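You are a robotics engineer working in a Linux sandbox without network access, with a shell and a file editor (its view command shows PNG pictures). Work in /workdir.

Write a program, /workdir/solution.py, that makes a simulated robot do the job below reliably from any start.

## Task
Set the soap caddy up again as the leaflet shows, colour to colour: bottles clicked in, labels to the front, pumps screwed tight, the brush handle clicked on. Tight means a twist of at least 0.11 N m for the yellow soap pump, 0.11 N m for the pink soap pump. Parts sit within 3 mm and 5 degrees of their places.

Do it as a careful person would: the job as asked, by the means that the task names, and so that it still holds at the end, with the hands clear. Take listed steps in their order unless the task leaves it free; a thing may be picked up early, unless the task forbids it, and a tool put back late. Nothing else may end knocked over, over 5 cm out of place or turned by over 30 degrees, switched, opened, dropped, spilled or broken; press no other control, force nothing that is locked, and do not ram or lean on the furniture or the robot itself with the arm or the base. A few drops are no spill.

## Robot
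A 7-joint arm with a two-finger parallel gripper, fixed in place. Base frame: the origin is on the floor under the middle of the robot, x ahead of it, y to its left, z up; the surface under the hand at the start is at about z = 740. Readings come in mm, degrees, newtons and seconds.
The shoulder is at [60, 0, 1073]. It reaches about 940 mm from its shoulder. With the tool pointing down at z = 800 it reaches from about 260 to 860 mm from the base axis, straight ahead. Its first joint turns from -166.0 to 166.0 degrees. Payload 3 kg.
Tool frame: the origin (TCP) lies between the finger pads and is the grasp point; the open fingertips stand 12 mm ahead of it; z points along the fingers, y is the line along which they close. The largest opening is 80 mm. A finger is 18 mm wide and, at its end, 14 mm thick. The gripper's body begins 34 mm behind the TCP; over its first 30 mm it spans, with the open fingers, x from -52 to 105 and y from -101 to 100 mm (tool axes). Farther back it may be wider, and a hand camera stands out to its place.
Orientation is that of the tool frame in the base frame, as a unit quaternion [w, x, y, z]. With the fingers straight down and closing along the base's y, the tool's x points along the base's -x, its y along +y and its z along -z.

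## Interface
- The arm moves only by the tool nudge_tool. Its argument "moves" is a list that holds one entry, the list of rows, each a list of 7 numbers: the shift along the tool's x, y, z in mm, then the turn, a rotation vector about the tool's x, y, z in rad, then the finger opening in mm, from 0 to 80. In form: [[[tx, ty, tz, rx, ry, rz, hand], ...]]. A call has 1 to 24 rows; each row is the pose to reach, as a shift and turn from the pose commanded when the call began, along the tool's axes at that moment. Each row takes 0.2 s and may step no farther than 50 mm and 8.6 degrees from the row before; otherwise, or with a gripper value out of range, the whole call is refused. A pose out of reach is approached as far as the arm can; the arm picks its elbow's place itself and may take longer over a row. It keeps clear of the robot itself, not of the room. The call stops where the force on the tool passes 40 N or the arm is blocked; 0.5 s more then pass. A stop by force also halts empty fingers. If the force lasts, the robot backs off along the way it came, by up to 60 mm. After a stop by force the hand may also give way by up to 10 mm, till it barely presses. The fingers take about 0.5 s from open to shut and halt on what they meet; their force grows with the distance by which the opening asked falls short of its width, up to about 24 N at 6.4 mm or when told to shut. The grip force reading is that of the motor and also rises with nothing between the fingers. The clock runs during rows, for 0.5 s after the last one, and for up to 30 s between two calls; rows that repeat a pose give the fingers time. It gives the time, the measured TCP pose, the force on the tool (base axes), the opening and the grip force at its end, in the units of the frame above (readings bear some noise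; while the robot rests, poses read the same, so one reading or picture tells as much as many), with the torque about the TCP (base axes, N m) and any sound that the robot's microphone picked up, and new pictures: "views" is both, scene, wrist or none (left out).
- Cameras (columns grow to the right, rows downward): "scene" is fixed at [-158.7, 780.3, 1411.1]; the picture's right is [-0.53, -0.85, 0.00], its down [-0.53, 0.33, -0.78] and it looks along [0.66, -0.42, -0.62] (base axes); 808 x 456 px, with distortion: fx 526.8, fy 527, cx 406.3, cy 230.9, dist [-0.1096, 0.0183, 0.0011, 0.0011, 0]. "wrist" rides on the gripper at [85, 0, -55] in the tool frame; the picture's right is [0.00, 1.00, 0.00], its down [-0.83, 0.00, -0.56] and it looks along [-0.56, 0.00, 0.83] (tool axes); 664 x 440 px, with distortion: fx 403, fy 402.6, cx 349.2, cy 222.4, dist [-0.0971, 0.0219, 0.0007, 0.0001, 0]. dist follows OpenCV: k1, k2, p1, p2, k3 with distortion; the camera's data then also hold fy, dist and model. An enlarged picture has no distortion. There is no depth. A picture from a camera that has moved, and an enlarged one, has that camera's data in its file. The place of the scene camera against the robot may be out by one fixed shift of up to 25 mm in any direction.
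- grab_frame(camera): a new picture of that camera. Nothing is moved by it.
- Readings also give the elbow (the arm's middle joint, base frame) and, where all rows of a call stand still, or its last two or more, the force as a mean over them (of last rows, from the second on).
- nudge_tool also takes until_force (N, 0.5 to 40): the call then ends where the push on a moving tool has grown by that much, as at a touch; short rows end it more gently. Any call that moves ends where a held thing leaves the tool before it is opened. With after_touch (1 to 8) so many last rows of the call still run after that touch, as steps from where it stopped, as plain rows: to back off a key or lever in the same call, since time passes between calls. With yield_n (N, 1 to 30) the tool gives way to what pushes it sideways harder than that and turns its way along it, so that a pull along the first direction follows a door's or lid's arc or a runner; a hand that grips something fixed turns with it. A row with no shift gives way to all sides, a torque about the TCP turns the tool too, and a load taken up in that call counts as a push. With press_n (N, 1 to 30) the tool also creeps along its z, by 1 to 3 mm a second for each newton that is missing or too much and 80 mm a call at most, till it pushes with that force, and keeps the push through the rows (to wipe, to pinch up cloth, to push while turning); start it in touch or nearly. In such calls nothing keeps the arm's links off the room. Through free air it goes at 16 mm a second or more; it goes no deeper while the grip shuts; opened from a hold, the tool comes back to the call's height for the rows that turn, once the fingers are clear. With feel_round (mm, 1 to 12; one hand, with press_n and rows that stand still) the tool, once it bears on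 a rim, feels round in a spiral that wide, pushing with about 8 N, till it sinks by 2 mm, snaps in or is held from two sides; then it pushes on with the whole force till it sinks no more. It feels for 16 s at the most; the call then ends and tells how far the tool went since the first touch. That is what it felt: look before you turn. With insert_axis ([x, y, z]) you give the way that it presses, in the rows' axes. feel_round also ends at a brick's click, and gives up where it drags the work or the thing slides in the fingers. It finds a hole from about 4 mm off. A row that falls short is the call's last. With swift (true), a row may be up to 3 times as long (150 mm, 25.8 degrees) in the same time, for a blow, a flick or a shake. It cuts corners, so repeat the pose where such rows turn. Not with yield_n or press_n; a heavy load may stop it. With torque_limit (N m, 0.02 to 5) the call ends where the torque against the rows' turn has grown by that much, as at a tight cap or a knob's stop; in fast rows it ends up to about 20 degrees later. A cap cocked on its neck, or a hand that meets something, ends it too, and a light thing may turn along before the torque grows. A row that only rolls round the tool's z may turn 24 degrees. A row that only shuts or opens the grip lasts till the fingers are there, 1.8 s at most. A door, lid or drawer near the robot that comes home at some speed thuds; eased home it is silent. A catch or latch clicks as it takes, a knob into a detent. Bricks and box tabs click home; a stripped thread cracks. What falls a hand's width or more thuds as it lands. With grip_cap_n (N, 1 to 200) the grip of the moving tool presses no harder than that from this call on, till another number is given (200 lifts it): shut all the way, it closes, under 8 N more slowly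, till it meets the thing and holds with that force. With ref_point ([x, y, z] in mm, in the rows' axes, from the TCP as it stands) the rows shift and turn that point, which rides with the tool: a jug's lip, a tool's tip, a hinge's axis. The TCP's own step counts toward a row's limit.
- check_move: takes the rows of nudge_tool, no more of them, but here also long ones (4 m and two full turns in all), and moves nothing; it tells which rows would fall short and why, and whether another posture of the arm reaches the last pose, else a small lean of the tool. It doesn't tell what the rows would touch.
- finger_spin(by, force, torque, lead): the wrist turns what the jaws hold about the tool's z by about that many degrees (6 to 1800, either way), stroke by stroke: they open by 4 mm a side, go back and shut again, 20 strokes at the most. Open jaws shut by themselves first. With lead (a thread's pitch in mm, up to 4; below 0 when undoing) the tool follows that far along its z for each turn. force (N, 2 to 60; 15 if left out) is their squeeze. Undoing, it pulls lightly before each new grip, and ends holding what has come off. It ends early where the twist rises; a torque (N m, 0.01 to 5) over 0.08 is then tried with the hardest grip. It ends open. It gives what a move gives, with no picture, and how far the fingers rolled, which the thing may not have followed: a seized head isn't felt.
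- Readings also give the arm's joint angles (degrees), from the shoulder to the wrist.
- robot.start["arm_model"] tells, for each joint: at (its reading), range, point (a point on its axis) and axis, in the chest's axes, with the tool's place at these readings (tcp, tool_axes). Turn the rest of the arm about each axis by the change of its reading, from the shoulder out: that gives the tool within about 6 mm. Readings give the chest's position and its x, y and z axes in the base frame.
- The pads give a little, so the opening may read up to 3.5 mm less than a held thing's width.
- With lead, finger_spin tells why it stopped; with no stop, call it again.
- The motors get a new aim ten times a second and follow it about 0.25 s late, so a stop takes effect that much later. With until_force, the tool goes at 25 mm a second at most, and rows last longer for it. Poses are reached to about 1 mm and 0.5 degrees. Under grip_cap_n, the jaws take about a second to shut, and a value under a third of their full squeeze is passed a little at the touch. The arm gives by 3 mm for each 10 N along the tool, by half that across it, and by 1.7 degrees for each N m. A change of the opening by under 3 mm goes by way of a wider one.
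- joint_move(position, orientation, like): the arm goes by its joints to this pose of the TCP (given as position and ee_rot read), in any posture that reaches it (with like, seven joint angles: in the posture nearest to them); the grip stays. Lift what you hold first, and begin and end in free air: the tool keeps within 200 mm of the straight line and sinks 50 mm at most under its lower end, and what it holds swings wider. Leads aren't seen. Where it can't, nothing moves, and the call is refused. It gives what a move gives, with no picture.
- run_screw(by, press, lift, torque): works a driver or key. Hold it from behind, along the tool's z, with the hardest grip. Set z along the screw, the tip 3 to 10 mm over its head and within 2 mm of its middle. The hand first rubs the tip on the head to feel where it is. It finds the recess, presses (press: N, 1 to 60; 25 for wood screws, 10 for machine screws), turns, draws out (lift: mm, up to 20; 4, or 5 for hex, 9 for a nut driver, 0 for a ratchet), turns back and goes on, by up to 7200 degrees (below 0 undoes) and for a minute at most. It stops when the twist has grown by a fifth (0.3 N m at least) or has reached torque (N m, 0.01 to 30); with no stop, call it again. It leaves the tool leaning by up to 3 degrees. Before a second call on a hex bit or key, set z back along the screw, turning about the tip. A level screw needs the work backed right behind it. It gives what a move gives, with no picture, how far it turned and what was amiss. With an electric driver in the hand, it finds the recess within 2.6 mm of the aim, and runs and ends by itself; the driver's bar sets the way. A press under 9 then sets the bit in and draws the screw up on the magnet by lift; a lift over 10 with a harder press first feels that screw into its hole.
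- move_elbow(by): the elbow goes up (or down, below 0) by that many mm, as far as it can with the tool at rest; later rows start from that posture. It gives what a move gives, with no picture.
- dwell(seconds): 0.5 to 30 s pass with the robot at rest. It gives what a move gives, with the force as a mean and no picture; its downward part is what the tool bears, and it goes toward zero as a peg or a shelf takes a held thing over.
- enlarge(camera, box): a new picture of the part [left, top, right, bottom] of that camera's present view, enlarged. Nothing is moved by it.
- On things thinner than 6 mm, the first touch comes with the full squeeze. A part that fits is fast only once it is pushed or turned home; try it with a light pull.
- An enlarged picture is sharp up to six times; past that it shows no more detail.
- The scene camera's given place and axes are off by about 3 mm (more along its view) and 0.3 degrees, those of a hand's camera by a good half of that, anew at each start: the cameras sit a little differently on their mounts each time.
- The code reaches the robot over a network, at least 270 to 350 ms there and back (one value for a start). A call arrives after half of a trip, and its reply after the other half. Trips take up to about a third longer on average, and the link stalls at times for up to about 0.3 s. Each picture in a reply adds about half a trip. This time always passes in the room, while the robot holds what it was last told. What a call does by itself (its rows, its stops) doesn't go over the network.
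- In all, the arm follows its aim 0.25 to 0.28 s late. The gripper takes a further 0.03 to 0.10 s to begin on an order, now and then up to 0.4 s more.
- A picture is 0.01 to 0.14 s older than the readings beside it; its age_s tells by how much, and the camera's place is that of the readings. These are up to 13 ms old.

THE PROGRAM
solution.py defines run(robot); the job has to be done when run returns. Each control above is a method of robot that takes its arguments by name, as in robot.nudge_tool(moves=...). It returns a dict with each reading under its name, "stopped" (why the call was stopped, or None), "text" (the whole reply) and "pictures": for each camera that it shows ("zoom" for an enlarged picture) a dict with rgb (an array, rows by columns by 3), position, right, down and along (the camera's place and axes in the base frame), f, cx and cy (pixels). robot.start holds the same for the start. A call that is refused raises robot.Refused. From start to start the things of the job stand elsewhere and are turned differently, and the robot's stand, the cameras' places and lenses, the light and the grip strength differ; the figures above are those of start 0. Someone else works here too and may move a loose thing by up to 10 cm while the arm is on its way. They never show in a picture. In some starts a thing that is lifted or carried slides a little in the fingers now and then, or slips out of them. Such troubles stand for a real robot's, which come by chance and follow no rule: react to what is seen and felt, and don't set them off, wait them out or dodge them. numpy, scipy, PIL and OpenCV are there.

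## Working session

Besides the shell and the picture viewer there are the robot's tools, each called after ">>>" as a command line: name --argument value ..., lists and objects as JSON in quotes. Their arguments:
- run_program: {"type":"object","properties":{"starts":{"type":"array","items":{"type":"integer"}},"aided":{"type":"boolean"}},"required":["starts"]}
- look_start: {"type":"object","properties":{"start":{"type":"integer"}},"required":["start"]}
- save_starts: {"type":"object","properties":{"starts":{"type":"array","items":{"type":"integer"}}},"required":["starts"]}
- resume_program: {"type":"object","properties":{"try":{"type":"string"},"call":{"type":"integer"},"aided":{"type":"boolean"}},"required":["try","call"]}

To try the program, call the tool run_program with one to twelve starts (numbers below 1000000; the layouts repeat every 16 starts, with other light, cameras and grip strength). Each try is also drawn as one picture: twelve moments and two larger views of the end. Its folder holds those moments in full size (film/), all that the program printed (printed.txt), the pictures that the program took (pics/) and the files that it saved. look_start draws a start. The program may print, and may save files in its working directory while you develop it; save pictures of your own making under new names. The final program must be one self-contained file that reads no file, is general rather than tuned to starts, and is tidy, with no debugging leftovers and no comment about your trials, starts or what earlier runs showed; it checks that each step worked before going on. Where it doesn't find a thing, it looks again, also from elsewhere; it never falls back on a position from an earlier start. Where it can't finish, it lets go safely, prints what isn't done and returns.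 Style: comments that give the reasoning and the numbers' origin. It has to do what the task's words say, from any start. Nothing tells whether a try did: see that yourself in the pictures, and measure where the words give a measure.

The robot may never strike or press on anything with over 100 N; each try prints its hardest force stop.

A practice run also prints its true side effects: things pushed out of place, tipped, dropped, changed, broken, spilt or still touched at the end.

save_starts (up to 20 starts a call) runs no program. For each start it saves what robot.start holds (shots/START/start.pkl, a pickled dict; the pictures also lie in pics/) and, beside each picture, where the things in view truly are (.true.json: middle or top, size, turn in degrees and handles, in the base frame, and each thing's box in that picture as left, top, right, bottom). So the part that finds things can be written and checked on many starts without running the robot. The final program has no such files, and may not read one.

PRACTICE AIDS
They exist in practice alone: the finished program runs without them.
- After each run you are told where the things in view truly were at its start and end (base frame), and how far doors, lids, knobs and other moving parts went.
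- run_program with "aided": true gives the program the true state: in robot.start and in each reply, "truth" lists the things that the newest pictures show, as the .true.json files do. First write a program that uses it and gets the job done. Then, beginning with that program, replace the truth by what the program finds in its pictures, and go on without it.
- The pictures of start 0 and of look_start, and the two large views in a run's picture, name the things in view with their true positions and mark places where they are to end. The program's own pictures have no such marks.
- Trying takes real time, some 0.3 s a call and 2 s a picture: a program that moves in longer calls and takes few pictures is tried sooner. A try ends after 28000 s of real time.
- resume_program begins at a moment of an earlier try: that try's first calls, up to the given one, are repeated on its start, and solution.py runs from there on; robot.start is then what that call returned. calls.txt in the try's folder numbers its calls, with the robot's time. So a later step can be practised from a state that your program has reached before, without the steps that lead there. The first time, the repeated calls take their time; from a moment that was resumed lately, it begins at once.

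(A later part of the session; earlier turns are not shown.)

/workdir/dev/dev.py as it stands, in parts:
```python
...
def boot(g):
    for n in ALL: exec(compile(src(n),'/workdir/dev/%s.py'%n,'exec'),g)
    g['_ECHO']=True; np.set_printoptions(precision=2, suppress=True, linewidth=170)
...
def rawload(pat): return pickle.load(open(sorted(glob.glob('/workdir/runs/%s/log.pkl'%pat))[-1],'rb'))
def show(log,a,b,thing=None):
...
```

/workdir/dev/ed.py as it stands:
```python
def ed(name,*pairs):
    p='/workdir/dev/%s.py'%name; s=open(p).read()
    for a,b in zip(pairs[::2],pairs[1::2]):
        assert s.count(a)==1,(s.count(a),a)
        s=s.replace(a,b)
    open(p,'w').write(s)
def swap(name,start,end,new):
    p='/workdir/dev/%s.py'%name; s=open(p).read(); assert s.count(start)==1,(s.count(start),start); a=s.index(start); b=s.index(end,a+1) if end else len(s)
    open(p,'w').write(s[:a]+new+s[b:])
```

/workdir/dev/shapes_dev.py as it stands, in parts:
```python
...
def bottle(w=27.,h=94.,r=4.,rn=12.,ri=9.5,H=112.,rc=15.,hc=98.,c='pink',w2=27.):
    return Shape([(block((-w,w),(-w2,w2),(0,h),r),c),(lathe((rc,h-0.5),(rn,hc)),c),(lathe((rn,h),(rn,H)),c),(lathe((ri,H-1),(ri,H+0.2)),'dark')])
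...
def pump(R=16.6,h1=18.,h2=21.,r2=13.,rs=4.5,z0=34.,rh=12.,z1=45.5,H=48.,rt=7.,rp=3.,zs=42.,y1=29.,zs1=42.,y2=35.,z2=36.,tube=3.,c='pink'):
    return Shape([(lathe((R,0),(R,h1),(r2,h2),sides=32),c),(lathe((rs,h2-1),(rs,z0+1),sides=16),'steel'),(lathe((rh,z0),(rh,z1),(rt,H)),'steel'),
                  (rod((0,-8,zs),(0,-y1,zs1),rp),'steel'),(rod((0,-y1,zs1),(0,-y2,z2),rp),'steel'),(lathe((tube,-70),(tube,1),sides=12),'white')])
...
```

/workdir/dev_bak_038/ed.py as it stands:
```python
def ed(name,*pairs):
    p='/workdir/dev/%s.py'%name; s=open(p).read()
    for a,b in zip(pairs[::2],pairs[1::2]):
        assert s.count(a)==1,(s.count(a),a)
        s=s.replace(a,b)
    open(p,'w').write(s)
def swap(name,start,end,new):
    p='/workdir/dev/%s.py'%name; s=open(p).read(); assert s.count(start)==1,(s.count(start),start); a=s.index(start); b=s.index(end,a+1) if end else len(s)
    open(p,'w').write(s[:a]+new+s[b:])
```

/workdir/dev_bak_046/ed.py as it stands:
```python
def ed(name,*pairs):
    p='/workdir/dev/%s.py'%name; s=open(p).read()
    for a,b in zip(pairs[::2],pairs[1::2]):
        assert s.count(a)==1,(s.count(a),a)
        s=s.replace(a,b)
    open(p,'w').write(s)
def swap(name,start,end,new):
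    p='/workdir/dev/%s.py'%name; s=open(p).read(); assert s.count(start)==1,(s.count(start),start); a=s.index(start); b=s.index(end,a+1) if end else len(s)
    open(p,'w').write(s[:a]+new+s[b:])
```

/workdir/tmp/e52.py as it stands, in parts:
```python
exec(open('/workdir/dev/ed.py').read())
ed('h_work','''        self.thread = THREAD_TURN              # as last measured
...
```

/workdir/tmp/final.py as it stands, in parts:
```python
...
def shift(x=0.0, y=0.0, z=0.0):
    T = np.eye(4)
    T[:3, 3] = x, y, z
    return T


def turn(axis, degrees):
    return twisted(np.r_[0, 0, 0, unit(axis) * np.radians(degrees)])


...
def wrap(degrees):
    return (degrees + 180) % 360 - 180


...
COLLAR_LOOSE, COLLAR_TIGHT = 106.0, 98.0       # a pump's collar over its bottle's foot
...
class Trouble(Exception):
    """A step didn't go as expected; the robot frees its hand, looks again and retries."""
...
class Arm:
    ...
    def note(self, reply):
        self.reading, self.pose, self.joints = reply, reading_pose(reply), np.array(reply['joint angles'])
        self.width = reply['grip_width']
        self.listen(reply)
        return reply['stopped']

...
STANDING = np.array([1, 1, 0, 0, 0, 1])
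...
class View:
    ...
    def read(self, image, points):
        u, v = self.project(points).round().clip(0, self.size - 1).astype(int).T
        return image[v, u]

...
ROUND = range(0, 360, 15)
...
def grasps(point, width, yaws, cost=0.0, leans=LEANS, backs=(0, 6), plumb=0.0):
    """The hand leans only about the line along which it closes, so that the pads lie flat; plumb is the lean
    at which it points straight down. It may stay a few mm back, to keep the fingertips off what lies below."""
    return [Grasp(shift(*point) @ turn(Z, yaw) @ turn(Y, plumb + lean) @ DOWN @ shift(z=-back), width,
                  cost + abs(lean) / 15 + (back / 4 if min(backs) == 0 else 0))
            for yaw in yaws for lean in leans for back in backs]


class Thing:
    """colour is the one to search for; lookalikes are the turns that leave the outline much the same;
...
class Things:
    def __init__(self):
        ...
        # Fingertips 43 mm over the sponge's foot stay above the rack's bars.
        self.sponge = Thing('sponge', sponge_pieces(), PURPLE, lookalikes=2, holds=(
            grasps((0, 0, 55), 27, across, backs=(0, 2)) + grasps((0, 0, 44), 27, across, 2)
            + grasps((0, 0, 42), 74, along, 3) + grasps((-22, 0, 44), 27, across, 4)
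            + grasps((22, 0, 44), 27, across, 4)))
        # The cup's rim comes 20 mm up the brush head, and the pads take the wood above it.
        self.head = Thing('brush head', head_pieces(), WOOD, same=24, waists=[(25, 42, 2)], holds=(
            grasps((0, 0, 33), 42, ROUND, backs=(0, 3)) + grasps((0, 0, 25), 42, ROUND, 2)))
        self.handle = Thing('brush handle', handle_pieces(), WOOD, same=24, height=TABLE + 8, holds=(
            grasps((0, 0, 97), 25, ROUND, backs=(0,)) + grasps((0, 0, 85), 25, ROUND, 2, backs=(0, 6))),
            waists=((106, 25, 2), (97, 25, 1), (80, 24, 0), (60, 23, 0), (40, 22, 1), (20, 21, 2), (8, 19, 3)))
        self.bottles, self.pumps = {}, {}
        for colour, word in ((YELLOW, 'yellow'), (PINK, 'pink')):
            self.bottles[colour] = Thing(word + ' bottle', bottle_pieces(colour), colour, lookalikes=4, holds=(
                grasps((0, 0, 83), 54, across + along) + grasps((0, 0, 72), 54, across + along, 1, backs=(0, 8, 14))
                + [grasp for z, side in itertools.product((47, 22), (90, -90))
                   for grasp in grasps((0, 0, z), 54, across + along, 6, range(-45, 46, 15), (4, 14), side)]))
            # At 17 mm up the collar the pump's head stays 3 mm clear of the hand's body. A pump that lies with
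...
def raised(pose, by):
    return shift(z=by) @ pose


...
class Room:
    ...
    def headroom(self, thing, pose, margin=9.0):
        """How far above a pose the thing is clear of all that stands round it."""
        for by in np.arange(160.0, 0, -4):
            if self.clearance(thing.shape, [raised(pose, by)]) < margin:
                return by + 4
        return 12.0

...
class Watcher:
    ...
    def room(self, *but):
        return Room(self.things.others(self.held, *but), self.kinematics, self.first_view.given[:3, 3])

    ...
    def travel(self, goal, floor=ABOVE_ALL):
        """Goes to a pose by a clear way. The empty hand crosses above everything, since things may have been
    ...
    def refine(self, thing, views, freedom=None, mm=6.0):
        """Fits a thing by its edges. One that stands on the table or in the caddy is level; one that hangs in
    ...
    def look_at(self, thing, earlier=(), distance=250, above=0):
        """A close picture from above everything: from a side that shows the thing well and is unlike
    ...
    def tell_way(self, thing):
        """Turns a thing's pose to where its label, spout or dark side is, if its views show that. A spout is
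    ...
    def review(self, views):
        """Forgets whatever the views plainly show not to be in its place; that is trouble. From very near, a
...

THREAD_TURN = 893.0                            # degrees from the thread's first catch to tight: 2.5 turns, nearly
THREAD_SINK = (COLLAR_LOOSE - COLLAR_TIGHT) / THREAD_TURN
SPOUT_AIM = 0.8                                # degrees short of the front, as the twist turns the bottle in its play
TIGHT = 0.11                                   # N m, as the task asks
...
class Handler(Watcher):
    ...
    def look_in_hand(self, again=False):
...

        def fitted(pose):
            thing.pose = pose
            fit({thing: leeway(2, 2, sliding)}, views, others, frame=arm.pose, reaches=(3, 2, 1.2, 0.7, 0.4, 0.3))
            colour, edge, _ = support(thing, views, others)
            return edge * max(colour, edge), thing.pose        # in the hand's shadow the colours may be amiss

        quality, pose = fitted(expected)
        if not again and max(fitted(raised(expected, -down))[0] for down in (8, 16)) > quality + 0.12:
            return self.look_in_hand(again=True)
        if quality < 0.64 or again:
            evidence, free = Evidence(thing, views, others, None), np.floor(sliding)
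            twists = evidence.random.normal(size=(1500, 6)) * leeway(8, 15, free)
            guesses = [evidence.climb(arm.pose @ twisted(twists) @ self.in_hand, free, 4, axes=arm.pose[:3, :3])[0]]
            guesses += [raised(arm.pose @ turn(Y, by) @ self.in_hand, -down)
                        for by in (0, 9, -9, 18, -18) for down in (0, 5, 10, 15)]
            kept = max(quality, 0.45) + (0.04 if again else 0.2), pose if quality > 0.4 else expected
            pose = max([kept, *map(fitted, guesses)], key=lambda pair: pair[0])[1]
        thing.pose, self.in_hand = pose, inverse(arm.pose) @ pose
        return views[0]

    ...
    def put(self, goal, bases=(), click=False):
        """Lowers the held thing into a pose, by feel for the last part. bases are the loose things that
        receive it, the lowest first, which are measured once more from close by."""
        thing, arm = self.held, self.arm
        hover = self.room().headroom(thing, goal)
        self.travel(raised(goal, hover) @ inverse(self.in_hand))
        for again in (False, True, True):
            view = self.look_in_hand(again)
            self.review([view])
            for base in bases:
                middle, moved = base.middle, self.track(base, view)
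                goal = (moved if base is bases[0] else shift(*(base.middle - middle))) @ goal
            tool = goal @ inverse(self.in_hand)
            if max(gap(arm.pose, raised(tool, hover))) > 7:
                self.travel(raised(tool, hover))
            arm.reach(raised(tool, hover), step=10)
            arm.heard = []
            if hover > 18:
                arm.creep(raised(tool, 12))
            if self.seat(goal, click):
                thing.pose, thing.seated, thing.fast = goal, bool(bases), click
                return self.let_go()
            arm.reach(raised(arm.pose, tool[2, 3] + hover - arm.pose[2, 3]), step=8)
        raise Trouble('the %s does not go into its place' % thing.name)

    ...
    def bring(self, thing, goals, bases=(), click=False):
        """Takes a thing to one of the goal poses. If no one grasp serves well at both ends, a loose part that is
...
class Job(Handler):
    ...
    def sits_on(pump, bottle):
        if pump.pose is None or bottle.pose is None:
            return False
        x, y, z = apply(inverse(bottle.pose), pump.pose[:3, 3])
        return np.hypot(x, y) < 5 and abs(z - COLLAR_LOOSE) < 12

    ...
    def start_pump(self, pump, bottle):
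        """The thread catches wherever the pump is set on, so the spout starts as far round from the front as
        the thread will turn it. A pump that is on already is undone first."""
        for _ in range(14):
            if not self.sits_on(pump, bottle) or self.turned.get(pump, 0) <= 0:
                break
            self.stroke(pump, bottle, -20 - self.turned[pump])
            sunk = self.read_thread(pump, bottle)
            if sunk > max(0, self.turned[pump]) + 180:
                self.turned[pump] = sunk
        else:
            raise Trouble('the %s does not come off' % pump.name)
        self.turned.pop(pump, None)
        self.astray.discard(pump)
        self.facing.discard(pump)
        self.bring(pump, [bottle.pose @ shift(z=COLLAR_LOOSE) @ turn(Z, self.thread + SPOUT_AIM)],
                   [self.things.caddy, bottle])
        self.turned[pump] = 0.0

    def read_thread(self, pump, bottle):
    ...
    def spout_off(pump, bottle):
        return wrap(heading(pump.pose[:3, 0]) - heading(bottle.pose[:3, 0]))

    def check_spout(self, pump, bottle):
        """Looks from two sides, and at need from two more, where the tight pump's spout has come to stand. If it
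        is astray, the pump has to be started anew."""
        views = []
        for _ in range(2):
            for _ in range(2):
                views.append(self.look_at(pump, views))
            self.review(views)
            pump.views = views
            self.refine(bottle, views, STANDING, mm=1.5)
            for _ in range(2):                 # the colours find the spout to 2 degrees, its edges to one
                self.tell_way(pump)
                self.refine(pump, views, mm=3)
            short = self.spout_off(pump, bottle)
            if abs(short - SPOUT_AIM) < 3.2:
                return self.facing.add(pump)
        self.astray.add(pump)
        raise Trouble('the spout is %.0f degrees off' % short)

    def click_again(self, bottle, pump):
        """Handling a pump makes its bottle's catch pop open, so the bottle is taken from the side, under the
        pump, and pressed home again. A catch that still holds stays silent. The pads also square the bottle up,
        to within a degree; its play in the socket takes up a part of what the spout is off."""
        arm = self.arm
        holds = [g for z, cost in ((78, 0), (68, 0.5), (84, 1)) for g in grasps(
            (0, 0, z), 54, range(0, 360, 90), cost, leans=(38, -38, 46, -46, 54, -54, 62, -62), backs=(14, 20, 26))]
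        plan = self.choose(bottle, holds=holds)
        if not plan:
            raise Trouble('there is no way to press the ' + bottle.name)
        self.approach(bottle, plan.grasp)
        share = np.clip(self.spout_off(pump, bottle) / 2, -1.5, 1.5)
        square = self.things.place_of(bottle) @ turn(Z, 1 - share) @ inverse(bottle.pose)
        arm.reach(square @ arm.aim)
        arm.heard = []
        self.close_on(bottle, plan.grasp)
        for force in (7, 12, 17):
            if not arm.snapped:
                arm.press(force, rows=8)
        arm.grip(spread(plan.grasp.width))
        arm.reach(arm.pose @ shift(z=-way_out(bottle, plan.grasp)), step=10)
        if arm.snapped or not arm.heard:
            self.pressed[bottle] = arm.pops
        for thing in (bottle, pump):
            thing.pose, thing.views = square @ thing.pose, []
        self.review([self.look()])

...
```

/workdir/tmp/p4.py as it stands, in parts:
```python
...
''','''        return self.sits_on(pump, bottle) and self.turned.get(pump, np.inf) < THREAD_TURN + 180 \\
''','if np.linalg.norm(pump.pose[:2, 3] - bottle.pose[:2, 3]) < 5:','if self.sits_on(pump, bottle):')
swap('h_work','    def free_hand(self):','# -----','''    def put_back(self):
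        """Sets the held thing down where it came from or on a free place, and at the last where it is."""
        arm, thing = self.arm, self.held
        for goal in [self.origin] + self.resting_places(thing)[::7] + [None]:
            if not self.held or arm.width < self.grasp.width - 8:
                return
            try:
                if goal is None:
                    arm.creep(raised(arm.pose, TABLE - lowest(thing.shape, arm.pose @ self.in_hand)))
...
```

```bash
cd /workdir; export OMP_NUM_THREADS=1 OPENBLAS_NUM_THREADS=1; cat > tmp/e.py <<'E'
exec(open('/workdir/dev/ed.py').read())
ed('h_work','''        self.bring(pump, [bottle.pose @ shift(z=COLLAR_LOOSE) @ turn(Z, self.thread + SPOUT_AIM)],
                   [self.things.caddy, bottle])
        self.turned[pump] = 0.0
''','''        if self.sits_on(pump, bottle):
            self.measure_spout(pump, bottle)
        start = self.thread + SPOUT_AIM
        for _ in range(3):                     # the pads may turn the fluted collar by some degrees as they close
            self.bring(pump, [bottle.pose @ shift(z=COLLAR_LOOSE) @ turn(Z, start)], [self.things.caddy, bottle])
            self.turned[pump] = 0.0
            if abs(wrap(self.measure_spout(pump, bottle) - start)) < 3:
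                break
''','SPOUT_AIM = 0.8 ','SPOUT_AIM = 1.5 ','THREAD_TURN = 893.0','THREAD_TURN = 892.5','self.spout_off(pump, bottle) / 2, -1.5, 1.5)','self.spout_off(pump, bottle) / 1.5, -1.5, 3)')
swap('h_work','    def check_spout(self','    def click_again','''    def measure_spout(self, pump, bottle, earlier=()):
        """Looks from two more sides how far round from the bottle's front the spout stands."""
        views = list(earlier)
        for _ in range(2):
            views.append(self.look_at(pump, views))
        self.review(views)
        pump.views = views
        self.refine(bottle, views, STANDING, mm=1.5)
        for _ in range(2):                     # the colours find the spout to 2 degrees, its edges to one
            self.tell_way(pump)
            self.refine(pump, views, mm=3)
        note('spout', self.spout_off(pump, bottle), self.thread)
        return self.spout_off(pump, bottle)

    def check_spout(self, pump, bottle):
        """If the tight pump's spout is astray, also after a second look, the pump has to be started anew."""
        for again in (False, True):
            short = self.measure_spout(pump, bottle, pump.views if again else ())
            note('tight', short, self.thread)
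            if abs(short - SPOUT_AIM) < 3:
                return self.facing.add(pump)
        self.astray.add(pump)
        raise Trouble('the spout is %.0f degrees off' % short)

''')
# handle slides
ed('h_work','for down in (8, 16)) > quality','for down in (8, 16, 24)) > quality','for by in (0, 9, -9, 18, -18) for down in (0, 5, 10, 15)]','for by in (0, 9, -9, 18, -18) for down in range(0, 31, 5) if down < 20 or not by]',
'''        hover = self.room().headroom(thing, goal)
        self.travel(raised(goal''','''        hover, arm.heard = self.room().headroom(thing, goal), []
        self.travel(raised(goal''','''            arm.heard = []
            if hover > 18:''','''            if hover > 18:''')
ed('e_thing','''            grasps((0, 0, 97), 25, ROUND, backs=(0,)) + grasps((0, 0, 85), 25, ROUND, 2, backs=(0, 6))),''','''            grasps((0, 0, 86), 25, ROUND, backs=(0,)) + grasps((0, 0, 97), 25, ROUND, 1.5, backs=(0,))),''',
'''        self.handle = Thing(''','''        # At 86 mm the handle is as deep in the hand as it goes, with most to spare if it slides.
        self.handle = Thing(''')
E
python tmp/e.py; grep -n -A22 "plan brush handle" runs/046_start201/notes.txt | grep -v "first\|track" | cut -c1-150 | head -22; cat > tmp/t79.py <<'E'
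exec(open('/workdir/dev/dev.py').read()); boot(globals())
run='046_start201'; log=rawload(run); i=int(re.findall(r'\[(\d+)\] in hand brush handle',open('/workdir/runs/%s/notes.txt'%run).read())[0]); show(log,i-2,i+8)
for j in range(i,i+8):
    if log[j][0]=='check_move': _print(j,log[j][2]['text'][:200])
E
python tmp/t79.py | cut -c1-200
```

```text
202:[561] plan brush handle 4.09 tilt [-0.0, -20.0] [0.0, 0.0, 97.0]
204-[575] in hand brush handle 0.75 [-0.46, -0.14, -0.43, -0.03, -0.55, 0.01]
205-[575] PRINT brush handle clicked in place: there is no clear way for the brush handle
207-[579] in hand brush handle 0.86 [0.4, -0.09, -0.02, -0.2, 0.81, 0.07]
208-[582] seat brush handle high 0.24 [0.64, -0.35] [1.0, 1.2, 3.5] []
209-[582] seat brush handle high 0.24 [0.64, -0.35] [1.0, 1.2, 3.5] []
210-[588] done brush handle clicked in place False
211:[588] plan brush handle 4.06 tilt [-0.0, -20.0] [0.0, 0.0, 97.0]
213-[598] in hand brush handle 0.82 [0.01, -0.31, -0.46, 0.01, -0.68, -0.01]
214-[598] PRINT brush handle clicked in place: there is no clear way for the brush handle
216-[602] in hand brush handle 0.70 [0.4, 0.38, -0.26, -0.04, -0.17, 0.0]
217-[605] seat brush handle high 0.54 [0.65, 0.18] [-0.7, -0.3, 4.1] []
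218-[605] seat brush handle high 0.54 [0.65, 0.18] [-0.7, -0.3, 4.1] []
219-[611] done brush handle clicked in place False
220:[611] plan brush handle 3.79 tilt [0.0, 20.0] [0.0, 0.0, 97.0]
222-[624] in hand brush handle 0.71 [-0.57, 0.2, -0.1, 0.03, -1.19, 0.01]
224-[629] in hand brush handle 1.00 [0.2, 0.02, 0.7, -0.01, 0.85, -0.0]
227-[632] seat brush handle high -0.67 [0.55, -0.21] [0.2, -0.5, 5.1] ['snap']
228-[635] done brush handle clicked in place True
229-[647] measure yellow bottle [0.88, 1.51] 0.99 [np.float64(0.99)]
230-[647] measure pink bottle [0.9, 1.32] 0.96 [np.float64(0.96)]
231-[647] measure sponge [0.89, 0.66] 0.95 [np.float64(0.95)]
573 nudge 1x[0.0,0.0,0.0,0.0,0.0,0.0] g0  t1260.6 p[890.9,226.2,845.9] y18.1 f[-0.03,-0.34,0.07] tq-0.03 w24.0
574 nudge 15x[-31.9,0.1,-88.9,-0.0,0.0,0.1] g0  t1264.4 p[890.7,226.6,938.1] y18.1 f[-0.4,0.4,-0.8] tq0.04 w24.0
575 grab_ wrist
576 nudge 7x[-10.3,0.5,-28.9,0.0,-0.0,-0.0] g0 {'until_': 3.5} t1270.4 p[889.8,227.0,969.4] y18.1 f[0.3,0.0,-1.4] tq0.00 w24.0
577 check
578 nudge 2x[13.7,0.1,38.2,0.0,0.6,-0.0] g0  t1272.0 p[890.0,228.2,929.5] y18.2 f[0.8,1.4,0.1] tq0.00 w24.0
579 grab_ wrist
580 nudge 1x[-0.4,-0.3,0.0,0.1,-0.8,-0.0] g0  t1273.7 p[889.7,227.0,929.2] y18.1 f[-1.1,0.9,0.0] tq0.03 w24.0
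581 nudge 15x[24.3,-0.2,67.7,0.1,-0.0,-0.0] g0 {'until_': 3.5} t1277.6 p[891.4,227.0,857.9] y18.1 f[0.5,0.9,-0.3] tq-0.03 w24.0
582 nudge 16x[0.0,0.0,0.0,0.0,0.0,0.0] g0 {'press_': 4,'insert': [0.34208318734671406,-0.005315581360428444,0.9396546373692378],'yield_': 1} t1281.7 p[892.0,226.9,845.7] y18.2 f[-0.37,0.16,2.04] tq-0.
583 nudge 1x[0.0,0.0,0.0,0.0,0.0,0.0] g37  t1282.9 p[890.7,226.8,842.5] y18.2 f[-0.33,0.01,0.64] tq0.01 w36.7
577 every row is in reach
```

```bash
cd /workdir; ls dev runs | tail -60; wc -l dev/*.py; cat dev/build.sh dev/final.sh
```

```text
034_start57
034_start58
034_start59
034_start60
034_start61
035_start64
035_start66
035_start67
035_start69
035_start76
036_start64
036_start66
036_start67
036_start69
036_start71
036_start76
037_start64
037_start66
037_start67
037_start69
037_start71
037_start76
038_start64
038_start66
038_start67
038_start69
038_start71
038_start76
039_start67
039_start71
039_start73
039_start74
039_start76
039_start78
040_start80
040_start81
040_start82
040_start84
040_start86
040_start91
045_start1016
045_start1017
045_start1047
045_start1053
045_start1055
045_start1059
045_start1060
045_start86
046_start200
046_start201
046_start202
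046_start203
046_start204
046_start205
046_start206
046_start207
046_start208
046_start209
046_start210
046_start211
   224 dev/a_geom.py
    88 dev/b_things.py
   262 dev/c_arm.py
   403 dev/d_vision.py
    93 dev/dev.py
    81 dev/devfit.py
    12 dev/devjob.py
    27 dev/e1.py
    11 dev/e10.py
    24 dev/e11.py
     8 dev/e12.py
    28 dev/e13.py
    13 dev/e14.py
    25 dev/e15.py
    14 dev/e16.py
    22 dev/e2.py
    33 dev/e3.py
    27 dev/e4.py
    26 dev/e5.py
    27 dev/e6.py
    10 dev/e7.py
     8 dev/e8.py
    20 dev/e9.py
   168 dev/e_thing.py
     9 dev/ed.py
     7 dev/f1.py
    13 dev/f2.py
     8 dev/f3.py
    19 dev/f4.py
    16 dev/f5.py
   179 dev/f_plan.py
   326 dev/g_job.py
   615 dev/h_work.py
    33 dev/inject.py
    63 dev/lib0.py
    17 dev/lib1.py
    11 dev/note.py
    18 dev/ortho.py
    31 dev/rec.py
    23 dev/replay.py
    15 dev/s1.py
    30 dev/shapes_dev.py
    12 dev/x1.py
    15 dev/x2.py
    14 dev/x3.py
  3128 total
cd /workdir/dev; cat a_geom.py b_things.py c_arm.py d_vision.py e_thing.py f_plan.py g_job.py h_work.py note.py rec.py > ../solution.py; python -m pyflakes ../solution.py 2>/dev/null; python -c "compile(open('../solution.py').read(),'s','exec')"
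cd /workdir/dev; cat head.txt a_geom.py b_things.py c_arm.py d_vision.py e_thing.py f_plan.py g_job.py h_work.py | grep -v '^ *note(' > ../tmp/final.py
python - <<'P'
s=open('/workdir/tmp/final.py').read(); compile(s,'s','exec')
for i,l in enumerate(s.split('\n'),1):
    if len(l)>120: print('long',i,len(l),l.strip()[:60])
P
python -m pyflakes ../tmp/final.py
```

```bash
cd /workdir; cat dev/f_plan.py
```

```text
# ---------------------------------------------------------------------------
# Planning: ways to hold and to go that are in reach and keep clear
# ---------------------------------------------------------------------------

FAR = 25.0                                     # clearances are told up to this
ABOVE_ALL = TABLE + 190                        # the tallest thing, a loose pump on its bottle, ends 168 mm up
CAMERA_ELEVATION = 55.8                        # of the hand's camera while the tool points down
HAND_CAMERA = shift(85, 0, -55) @ turn(Y, CAMERA_ELEVATION - 90) @ turn(Z, 90)

Plan = collections.namedtuple('Plan', 'grasp goal cost')


def spread(width):
    """The opening with which to come and go: 6 mm to spare on each side."""
    return min(OPEN, width + 12.0)


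def lowest(solid, pose):
    return (solid.corners @ pose[2, :3]).min() + pose[2, 3]


def raised(pose, by):
    return shift(z=by) @ pose


def resting(solid, pose, spot):
    """The pose, shifted till the solid rests on a spot."""
    return shift(*spot) @ shift(*-apply(pose, solid.middle)[:2], -lowest(solid, pose)) @ pose


def above_all(pose):
    """The pose, raised till the whole hand is above everything."""
    return raised(pose, max(0, ABOVE_ALL - lowest(hand(OPEN), pose)))


def eye_pose(target, azimuth, elevation, distance):
    """The tool's pose from which its camera looks at a point."""
    pose = tool_pose((0, 0, 0), azimuth, (0, np.radians(elevation - CAMERA_ELEVATION)))
    camera = pose @ HAND_CAMERA
    return shift(*(target - distance * camera[:3, 2] - camera[:3, 3])) @ pose


def way_out(thing, grasp):
    """How far the open hand goes back along its fingers till they are clear of the thing."""
    points = apply(inverse(grasp.pose), thing.shape.cloud)
    return max(30.0, 12 + 10 - points[np.abs(points[:, 0]) < 20, 2].min())


class Room:
    """The obstacles: the table, some things, and the scene camera, which stands near the arm."""

    def __init__(self, things, kinematics, camera):
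        self.kinematics, self.camera = kinematics, camera
        self.clouds = [(thing.middle, thing.shape.radius, apply(thing.pose, thing.shape.cloud).astype(np.float32))
                       for thing in things]
        self.high = np.vstack([camera] + [cloud[cloud[:, 2] > TABLE + 60][::6] for _, _, cloud in self.clouds])

    def clearance(self, solid, poses):
        """The least distance of a solid from the obstacles over some poses."""
        least, low, high = FAR, solid.corners.min(0), solid.corners.max(0)
        for pose in poses:
            least = min(least, lowest(solid, pose) - TABLE)
            back, centre = inverse(pose).astype(np.float32), apply(pose, solid.middle)
            for middle, radius, cloud in self.clouds:
                if least > 0 and np.linalg.norm(middle - centre) < radius + solid.radius + least:
                    points = cloud @ back[:3, :3].T + back[:3, 3]
                    points = points[((points > low - least) & (points < high + least)).all(1)]
                    least = min(least, solid.distance(points).min(initial=FAR))
            if least <= 0:
                break
        return least

    def space(self, spots, level):
        """How far each spot is, seen from above, from all that rises over a level."""
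        points = np.vstack([self.camera] + [cloud[cloud[:, 2] > level][::10] for _, _, cloud in self.clouds])
        return np.array([np.linalg.norm(points[:, :2] - spot[:2], axis=1).min() for spot in spots])

    def arm_clear(self, postures):
        for q in postures:
            for a, b, radius in self.kinematics.links(q):
                along = ((self.high - a) @ (b - a) / ((b - a) @ (b - a))).clip(0, 1)
                distance = np.linalg.norm(self.high - a - along[:, None] * (b - a), axis=1) - radius
                if distance.min() < 10 or distance[0] < 70 or min(a[2], b[2]) < TABLE + radius + 10:
                    return False
        return True

    def headroom(self, thing, pose, margin=9.0):
        """How far above a pose the thing is clear of all that stands round it."""
        for by in np.arange(160.0, 0, -4):
            if self.clearance(thing.shape, [raised(pose, by)]) < margin:
                return by + 4
        return 12.0

    def visit(self, tool, grasp, back, least):
        """The cost of the hand's coming to a pose and leaving it, with and without the thing."""
        open_hand, out = hand(spread(grasp.width)), tool @ shift(z=-back)
        rise = np.arange(0, max(1, ABOVE_ALL - lowest(open_hand, out)), 30)
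        clear = self.clearance(open_hand, [tool, tool @ shift(z=-back / 2)] + [raised(out, by) for by in rise])
        if clear >= least:
            clear = min(clear, self.clearance(hand(grasp.width), [raised(tool, by) for by in (15, 40, 75)]))
        return np.inf if clear < least else 4 * max(0, 1 - clear / 12) ** 2

    def reach(self, tools, back=45):
        """The cost of each pose to the arm, which also has to be able to draw back from it and to rise."""
        tools = np.asarray(tools)
        q, spare = self.kinematics.solve(tools)
        if back:
            for poses in (shift(z=80) @ tools, [above_all(tool) for tool in tools @ shift(z=-back)]):
                spare = np.minimum(spare, self.kinematics.solve(poses, q, rounds=12)[1])
        lean = np.degrees(np.arccos(-tools[:, 2, 2].clip(-1, 1)))
        return np.where((spare > 5) & (lean < 85), np.maximum(0, 20 - spare) / 6 + (lean / 45) ** 2, np.inf), q

    def plans(self, thing, goals=None, holds=None):
        """Ways to take a thing and, if goals are given, to set it down at one of them; the best first."""
        holds = [g for g in holds or thing.ways_to_hold() if (thing.pose @ g.pose)[2, 2] < -0.4
                 and lowest(hand(spread(g.width)), thing.pose @ g.pose) > TABLE + 2]
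        rising = [raised(thing.pose, by) for by in range(20, 120, 4)]
        if not holds or thing.tilt > 45 and self.clearance(thing.shape, rising) < -1.5:
            return                             # what has fallen under the stand's shelf would lift the stand
        reach, postures = self.reach([thing.pose @ g.pose for g in holds])
        # Costs are only worked out for what is first in the queue, and put it back by as much.
        queue = [(g.cost + r + 1.5 * sum(max(gap(g.pose, other.pose)) < 16 for other in thing.spoilt), k, None, False)
                 for k, (g, r) in enumerate(zip(holds, reach)) if r < np.inf]
        heapq.heapify(queue)
        count, visits = itertools.count(), {}
        while queue:
            cost, k, place, checked = heapq.heappop(queue)
            grasp = holds[k]
            if checked:
                yield Plan(grasp, place and goals[place[1]], cost)
            elif place is None:
                own = thing.shape.cloud
                if hand(grasp.width + 7).distance(apply(inverse(grasp.pose), own)).min() < 2.5:
                    continue
                cost += self.visit(thing.pose @ grasp.pose, grasp, way_out(thing, grasp), 2.0)
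                if cost == np.inf or not self.arm_clear([postures[k]]):
                    continue
                if goals is None:
                    heapq.heappush(queue, (cost, k, (), True))
                    continue
                for j, (r, q) in enumerate(zip(*self.reach(np.asarray(goals) @ grasp.pose))):
                    if r < np.inf:
                        rolled = abs(q[6] - postures[k][6]) / 400
                        heapq.heappush(queue, (cost + r + rolled, k, (next(count), j, q), False))
            else:
                tool = goals[place[1]] @ grasp.pose
                key = (*tool[:3].round(1).ravel(), grasp.width)
                if key not in visits:
                    visits[key] = self.visit(tool, grasp, way_out(thing, grasp), 0.5) \
                        if self.arm_clear([place[2]]) else np.inf
                if visits[key] < np.inf:
                    heapq.heappush(queue, (cost + visits[key], k, place, True))

    def routes(self, start, q, goal, solids, floor):
        """Ways up, across and down, each leg as (pose, degrees turned); the lowest and shortest first.
        solids ride with the tool, and cross with their lowest points above the floor. Far out the arm doesn't
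        reach high, so at need the way across slopes."""
        least = [pose[2, 3] + max(0, *(floor - lowest(solid, pose @ at) for solid, at in solids))
                 for pose in (start, goal)]
        inward = unit((self.kinematics.shoulder - (start + goal)[:3, 3] / 2) * [1, 1, 0])
        short = wrap(yaw_and_tilt(goal)[0] - yaw_and_tilt(start)[0])
        turnings = short, short - np.copysign(360, short)
        for levels, rise, aside, turning in itertools.product(
                ([max(least)] * 2, least), (0, 25, 50, 85, 130, 200), (0, 90, -90), turnings):
            up, over = (raised(pose, level + rise - pose[2, 3]) for pose, level in zip((start, goal), levels))
            legs = [(up, 0), (over, turning), (goal, 0)]
            if aside:                          # all the turning is done at a place nearer in or farther out
                via = (up + over)[:3, 3] / 2 + aside * inward
                before, after = (shift(*(via - pose[:3, 3])) @ pose for pose in (up, over))
                legs[1:2] = [(before, 0), (after, turning), (over, 0)]
            paths = [sampled(a, *leg) for a, leg in zip([start] + [pose for pose, _ in legs], legs)]
            crossing = sum(paths[1:-1], [])
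            if all(self.clearance(solid, [pose @ at for pose in crossing]) >= 10 for solid, at in solids) \
                    and all(self.clearance(solid, [pose @ at for pose in paths[-1]]) >= 1 for solid, at in solids):
                postures = self.kinematics.follow(q, sum(paths, []))
                if postures is not None and self.arm_clear(postures[::2]):
                    yield legs, sum(paths, [])
```

```bash
cd /workdir; cat dev/g_job.py
```

```text
# ---------------------------------------------------------------------------
# Looking, and keeping track of where everything is
# ---------------------------------------------------------------------------

def leeway(mm, degrees, freedom):
    return np.repeat([mm, np.radians(degrees)], 3) * freedom


class Watcher:
    """Moves the hand through free air, takes pictures and keeps the things' poses up to date."""

    def __init__(self, robot):
        self.robot, self.arm, self.things = robot, Arm(robot), Things()
        self.kinematics = self.arm.kinematics
        pictures = robot.start['pictures']
        self.cameras = {'wrist': Camera(pictures['wrist'], 2, 0.2), 'scene': Camera(pictures['scene'], 20, 0.3)}
        self.held = self.in_hand = self.sought = self.grasp = self.table = None
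        self.calibrated = False
        self.first_view = self.view(pictures['scene'], 'scene')

    def room(self, *but):
        return Room(self.things.others(self.held, *but), self.kinematics, self.first_view.given[:3, 3])

    def view(self, picture, camera):
        opening = float(round(self.arm.width))
        if camera == 'wrist':                  # the pads' ridges stand 2 mm proud
            parts = [(fingers(max(0.0, opening - 3)), self.arm.pose), (fingers(opening), self.arm.pose)]
        else:
            parts = [(hand(opening), self.arm.pose), (self.kinematics.body(self.arm.joints), np.eye(4))]
        return View(picture, self.cameras[camera], parts)

    def look(self, camera='wrist'):
        """A picture of its own, since one that comes with a move may be from before the arm stood still."""
        reply = self.robot.grab_frame(camera=camera)
        self.arm.listen(reply)
        if self.held:
            self.held.pose = self.arm.pose @ self.in_hand
        return self.view(reply['pictures'][camera], camera)

    def travel(self, goal, floor=ABOVE_ALL):
        """Goes to a pose by a clear way. The empty hand crosses above everything, since things may have been
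        moved; a held thing is carried no higher than it has to be, as long as all things' places are known."""
        arm = self.arm
        solids = [(hand(float(round(arm.width))), np.eye(4))]
        if self.held:
            solids.append((self.held.shape, self.in_hand))
            floor = TABLE + 15 if self.things.others() == self.things.all else floor
        arm.lift_elbow()
        if abs(arm.joints[2]) > 70 and not self.held:
            self.repose(goal)
        for last in (bool(self.held), True):
            for legs, path in itertools.islice(self.room().routes(arm.pose, arm.joints, goal, solids, floor), 6):
                if arm.can_follow(path):
                    for pose, turning in legs:
                        if max(abs(turning), *gap(arm.aim, pose)) > 2:
                            arm.reach(pose, turning=turning, step=35 if self.held else 48)
                    return
            if last:
                raise Trouble('there is no clear way for the ' + (self.held.name if self.held else 'hand'))
            self.repose(goal)

    def repose(self, goal):
        """Where no straight way leads, or the shoulder is wound up, the arm goes by its joints to a plain posture
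        on the goal's side, high enough for the 50 mm that such a move may sink."""
        arm, shoulder = self.arm, self.kinematics.shoulder
        high = ABOVE_ALL + 170
        plain = tool_pose(shoulder * [1, 1, 0] + 560 * unit((goal[:3, 3] - shoulder) * [1, 1, 0]) + high * Z,
                          yaw_and_tilt(goal)[0])
        arm.move(above_all(arm.pose), step=25)
        for remedy in (arm.unwind, lambda: arm.move(shift(*(plain - arm.pose)[:3, 3] / 2) @ arm.pose)):
            arm.move(raised(arm.pose, max(0, high - arm.pose[2, 3])))
            if lowest(hand(OPEN), arm.pose) < ABOVE_ALL + 50:
                remedy()
        arm.by_joints(plain, self.kinematics.solve([plain])[0][0])

    def survey(self, again=False):
        """Pictures from 540 mm of all of the table that is in reach; other ones the second time."""
        top = self.table or TableTop([self.first_view])
        offsets = top.points[top.inside > 0] - self.kinematics.shoulder
        offsets = offsets[np.hypot(*offsets.T[:2]) < 800]
        centre = heading(offsets.mean(0))
        # A picture reaches some 35 degrees round to each side.
        span = np.clip(np.percentile(wrap(heading(offsets.T) - centre), [3, 97]) + [18, -18], [-45, 20], [-20, 45])
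        views = []
        for k, azimuth in enumerate(centre + np.linspace(*span, 5)):
            radius, elevation = ((560, 76), (780, 64))[(k + again) % 2]
            target = self.kinematics.shoulder * [1, 1, 0] + apply(turn(Z, azimuth), [radius, 0, TABLE])
            self.travel(eye_pose(target, azimuth, elevation, 540), floor=1060)
            views.append(self.look())
        return views

    def refine(self, thing, views, freedom=None, mm=6.0):
        """Fits a thing by its edges. One that stands on the table or in the caddy is level; one that hangs in
        the stand or on another part may lean a little. How high and aslant a fallen one lies only shows from
        two sides."""
        if freedom is None:
            sides = [view.pose[:3, 3] - thing.middle for view in views]
            if thing.upright:
                freedom = STANDING if np.abs(LEVELS - thing.pose[2, 3]).min() < 0.01 else RESTING
            else:
                freedom = TUMBLED if max(angle(side, sides[-1]) for side in sides) > 25 else RESTING
        fit({thing: leeway(mm, 2 * mm, freedom)}, views, self.things.others(thing),
            reaches=(4, 2.5, 1.5, 1, 0.6, 0.4)[0 if mm > 3 else 2:])

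    def borne_out(self, thing, views, enough=0.5):
        """A figure from 0 to 1; a true pose gets over 0.75, a false one seldom over 0.55."""
        colour, edge, shown = support(thing, views, self.things.others(thing))
        return colour * edge * min(1.0, shown / enough)

    def search(self, thing, views):
        """Tries the likely poses, then upright ones anywhere, then any at all. Tells whether it was found."""
        evidence = Evidence(thing, views, self.things.others(thing), None if thing.printed else self.table)
        size, things = max(10.0, thing.shape.radius / 5), self.things
        astray = thing is things.rack and thing.lifted and not thing.seated

        def rounds():
            yield thing.likely + self.usual_places(thing), None
            close = [view for view in views if astray and np.linalg.norm(view.pose[:3, 3] - things.caddy.middle) < 400]
            if len(close) > 1:
                wires = WireEvidence(thing, close, things.others(thing), things.caddy)
                yield from (([wires.best()], TUMBLED) for _ in range(3))
            for height, freedom in ((thing.height, STANDING), (None, TUMBLED), (None, TUMBLED)):
                poses = evidence.guesses(2500 if height else 9000, height)
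                if len(poses) and (height or thing.holds):
                    yield [evidence.climb(poses, freedom, size, 40 if height else 120)[0]], freedom

        best, best_pose = 0.55, None
        for poses, freedom in rounds():
            for thing.pose in poses:
                for _ in range(2):
                    thing.pose = which_way(thing, views, self.things.others(thing))[0]
                    self.refine(thing, views, freedom)
                    if thing.printed:
                        self.slide(thing, views)
                quality = self.borne_out(thing, views)
                # The caddy's rims and shadows bear out a rack that isn't there by up to 0.78.
                if thing is things.rack and not thing.seated and things.caddy.covers(thing.middle):
                    quality = (quality - 0.23) * astray
                if thing in things.parts and things.leaflet.covers(thing.middle, margin=-10 if thing.lifted else 10):
                    quality = 0                # only its picture
                if quality > best:
                    best, best_pose = quality, thing.pose
            if best > 0.72:
                break
        thing.pose, thing.views = best_pose, [view for view in views if view.camera is self.cameras['wrist']]
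        if best_pose is not None:
            self.set_level(thing)
        return best_pose is not None

    def slide(self, thing, views):
        """The leaflet's long edges don't tell where it is along them, and the wall behind is as grey as it is."""
        poses, qualities = [thing.pose @ shift(x) for x in np.arange(-90, 91, 2.5)], []
        for thing.pose in poses:
            qualities.append(self.borne_out(thing, views))
        thing.pose = poses[np.argmax(qualities)]

    def usual_places(self, thing):
        """Besides the stand, a part may be in its place already; a pump also loosely."""
        things = self.things
        if thing not in things.parts or things.caddy.pose is None:
            return things.hangs(thing)
        rises = (0, COLLAR_LOOSE - COLLAR_TIGHT) if thing.spouted else (0,)
        return things.hangs(thing) + [raised(things.place_of(thing), by) for by in rises] + things.askew(thing)

    def set_level(self, thing):
        """A thing found within the fit's error of standing on the table or in the caddy does stand there. The
        sponge looks the same upside down: it is taken to have turned as little as can be."""
        if thing is self.things.sponge:
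            top = thing.likely[0][:3, 2] if thing.likely else Z
            if thing.pose[:3, 2] @ top < 0 if abs(thing.pose[2, 2]) < 0.5 else thing.pose[2, 2] < 0:
                thing.pose = thing.pose @ about(thing.shape.middle * Z, turn(Y, 180))
        floor = min(LEVELS, key=lambda z: abs(thing.pose[2, 3] - z))
        if thing.tilt < 5 and abs(thing.pose[2, 3] - floor) < 3 and thing.height == TABLE:
            level = turn(Z, heading(thing.pose[:3, 0]))
            thing.pose = shift(*(thing.middle - apply(level, thing.shape.middle))[:2], floor) @ level

    def look_at(self, thing, earlier=(), distance=250, above=0):
        """A close picture from above everything: from a side that shows the thing well and is unlike
        those of the earlier views."""
        room, middle, options = self.room(), thing.middle + above * Z, []
        others, points = self.things.others(thing), apply(thing.pose, thing.shape.skin[::20])
        sides = [unit(view.pose[:3, 3] - middle) for view in earlier]
        for azimuth, elevation in itertools.product(range(0, 360, 30), (56, 42, 72)):
            pose = eye_pose(middle, azimuth, elevation, distance)
            lacking = max(0, ABOVE_ALL - lowest(hand(OPEN), pose)) / np.sin(np.radians(elevation))
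            pose = eye_pose(middle, azimuth, elevation, distance + lacking)
            eye = (pose @ HAND_CAMERA)[:3, 3]
            hidden = np.zeros(len(points), bool)
            for other in others:
                hidden |= other.shape.hides(*(apply(inverse(other.pose), p) for p in (points, eye)))
            new = min([angle(eye - middle, side) for side in sides] + [60])
            mm, degrees = gap(self.arm.pose, pose)
            options.append((3 * hidden.mean() - new / 20 + abs(elevation - 54) / 40 + degrees / 400, pose))
        reach, postures = room.reach([pose for _, pose in options], back=0)
        for k in np.argsort([cost for cost, _ in options] + reach)[:12]:
            pose = options[k][1]
            if reach[k] < np.inf and room.clearance(hand(OPEN), [pose]) > 15 and room.arm_clear([postures[k]]):
                self.travel(pose)
                return self.look()
        raise Trouble('there is no place from which to look at the ' + thing.name)

    def tell_way(self, thing):
        """Turns a thing's pose to where its label, spout or dark side is, if its views show that. A spout is
        too thin to be told from afar."""
        pose, lead = which_way(thing, thing.views, self.things.others(thing))
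        note('way', thing.name, lead)
        close = any(np.linalg.norm(view.pose[:3, 3] - thing.middle) < 400 for view in thing.views)
        sure = close and lead > 0.35 if thing.spouted else lead > 0.25
        if sure or not thing.way_known:
            thing.pose, thing.way_known = pose, sure
        return thing.way_known

    def find(self, thing):
        """Looks for a thing from where the hand is, then over the whole table, then again from elsewhere.
        What seems to be it is looked at closely from two sides."""
        for attempt in range(3):
            views = [self.look('scene')] + (self.survey(again=attempt == 2) if attempt else [self.look()])
            if not self.search(thing, views) and not self.suspect(thing, views):
                if attempt == 2 or not thing.lifted or thing not in self.things.parts:
                    continue
                thing.pose = self.things.place_of(thing)       # on the caddy it is hardest to make out from afar
            close = [self.look_at(thing)]
            close.append(self.look_at(thing, close))
            thing.forget()
            if self.search(thing, close):
                return
        raise Trouble('the %s is not to be found' % thing.name)

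    def suspect(self, thing, views):
        """Takes the best match by colour alone as a place worth a closer look."""
        evidence = Evidence(thing, views, self.things.others(thing), self.table)
        poses = evidence.guesses(6000)
        if len(poses):
            pose, score = evidence.climb(poses, TUMBLED)
            thing.pose = pose if score > 0.25 else None
        return thing.pose is not None

    def study(self, thing):
        """Makes sure of a thing's pose, and tells whether it could also be seen which way it faces."""
        if thing.pose is None:
            self.find(thing)
        for _ in range(3):
            if thing.way_known or self.tell_way(thing):
                return True
            self.confirm(thing, self.look_at(thing, thing.views))
        return self.tell_way(thing)

    def confirm(self, thing, view, mm=6.0):
        """Betters a thing's pose by a new close view, and tells whether that shows enough of it to do so.
        It is trouble if the thing isn't there any more."""
        before = thing.pose
        if support(thing, [view], self.things.others(thing))[2] < 0.3:
            return False
        self.refine(thing, [view], mm=mm)
        if not thing.way_known:
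            thing.pose = which_way(thing, thing.views + [view], self.things.others(thing))[0]
        if self.borne_out(thing, [view], enough=0.3) < 0.42:
            thing.pose = before
            thing.forget()
            raise Trouble('the %s is not where it was' % thing.name)
        sight = unit(thing.middle - view.pose[:3, 3])
        moved = np.linalg.norm(np.cross(sight, thing.middle - apply(before, thing.shape.middle))) > 2.7
        thing.views = [view] if moved else thing.views + [view]
        self.refine(thing, thing.views[-3:], mm=2)
        return True

    def review(self, views):
        """Forgets whatever the views plainly show not to be in its place; that is trouble. From very near, a
        millimetre of error looks as bad as that; from afar, only the bare table tells."""
        def missing(thing, view):
            others, distance = self.things.others(thing), np.linalg.norm(view.pose[:3, 3] - thing.middle)
            if distance < 150 or distance > 450 and not vacated(thing, view, others):
                return False
            colour, edge, shown = support(thing, [view], others)
            return edge < 0.6 if distance > 450 else shown > 0.5 and (colour < 0.45 or edge < 0.35)

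        gone = [thing for thing in self.things.others(self.held) if any(missing(thing, view) for view in views)]
        for thing in gone:
            thing.forget()
        if gone:
            raise Trouble('moved: ' + ', '.join(thing.name for thing in gone))

    def look_round(self):
        """Finds everything, then corrects both cameras' places by the things' edges."""
        things = self.things
        views = self.survey()
        self.table = TableTop(views)
        for thing in things.all:
            thing.forget()
        for thing in things.all:
            self.search(thing, views)
        if things.leaflet.pose is None:
            self.search(things.leaflet, views + [self.look('scene')])
        if things.caddy.pose is None:
            views += self.survey(again=True)
            if not self.search(things.caddy, views):
                raise Trouble('the caddy is not to be found')
        # Seen from all sides, the caddy only stays in one place if the hand's camera is where it is taken to be.
        close = []
        for _ in range(4):
            close.append(self.look_at(things.caddy, close, distance=330))
        standing = [thing for thing in things.others(things.leaflet) if thing.pose[2, 3] == TABLE]
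        fit({thing: leeway(5, 5, STANDING) for thing in standing}, views + close, things.others(*standing),
            [self.cameras['wrist']], reaches=(3, 2, 1.5, 1, 0.6, 0.4))
        for thing in things.others():
            if self.borne_out(thing, close) > 0.6:
                thing.views += close
            if thing not in standing:
                self.refine(thing, thing.views)
        self.place_scene_camera(self.look('scene'))
        self.calibrated = True

    def place_scene_camera(self, view):
        """It may be out by 25 mm: first the shift that suits the colours best, then the edges."""
        known, camera = self.things.others(), view.camera
        shifts = twisted(np.c_[list(itertools.product(range(-28, 29, 4), repeat=3)), np.zeros((15 ** 3, 3))])
        shifts = shifts[np.linalg.norm(shifts[:, :3, 3], axis=1) < 31]
        colours = view.unexplained([], None)
        best = shifts[sum(thing.marks.score(shifts @ thing.pose, view, colours) for thing in known).argmax()]
        camera.correction = shift(*(-best[:3, 3] @ view.given[:3, :3]))
        fit({thing: np.zeros(6) for thing in known if not thing.printed}, [view], [self.things.leaflet][:
            self.things.leaflet in known], [camera], reaches=(4, 3, 2, 1.5))
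        if self.things.leaflet in known:
            self.refine(self.things.leaflet, self.things.leaflet.views + [view])
```

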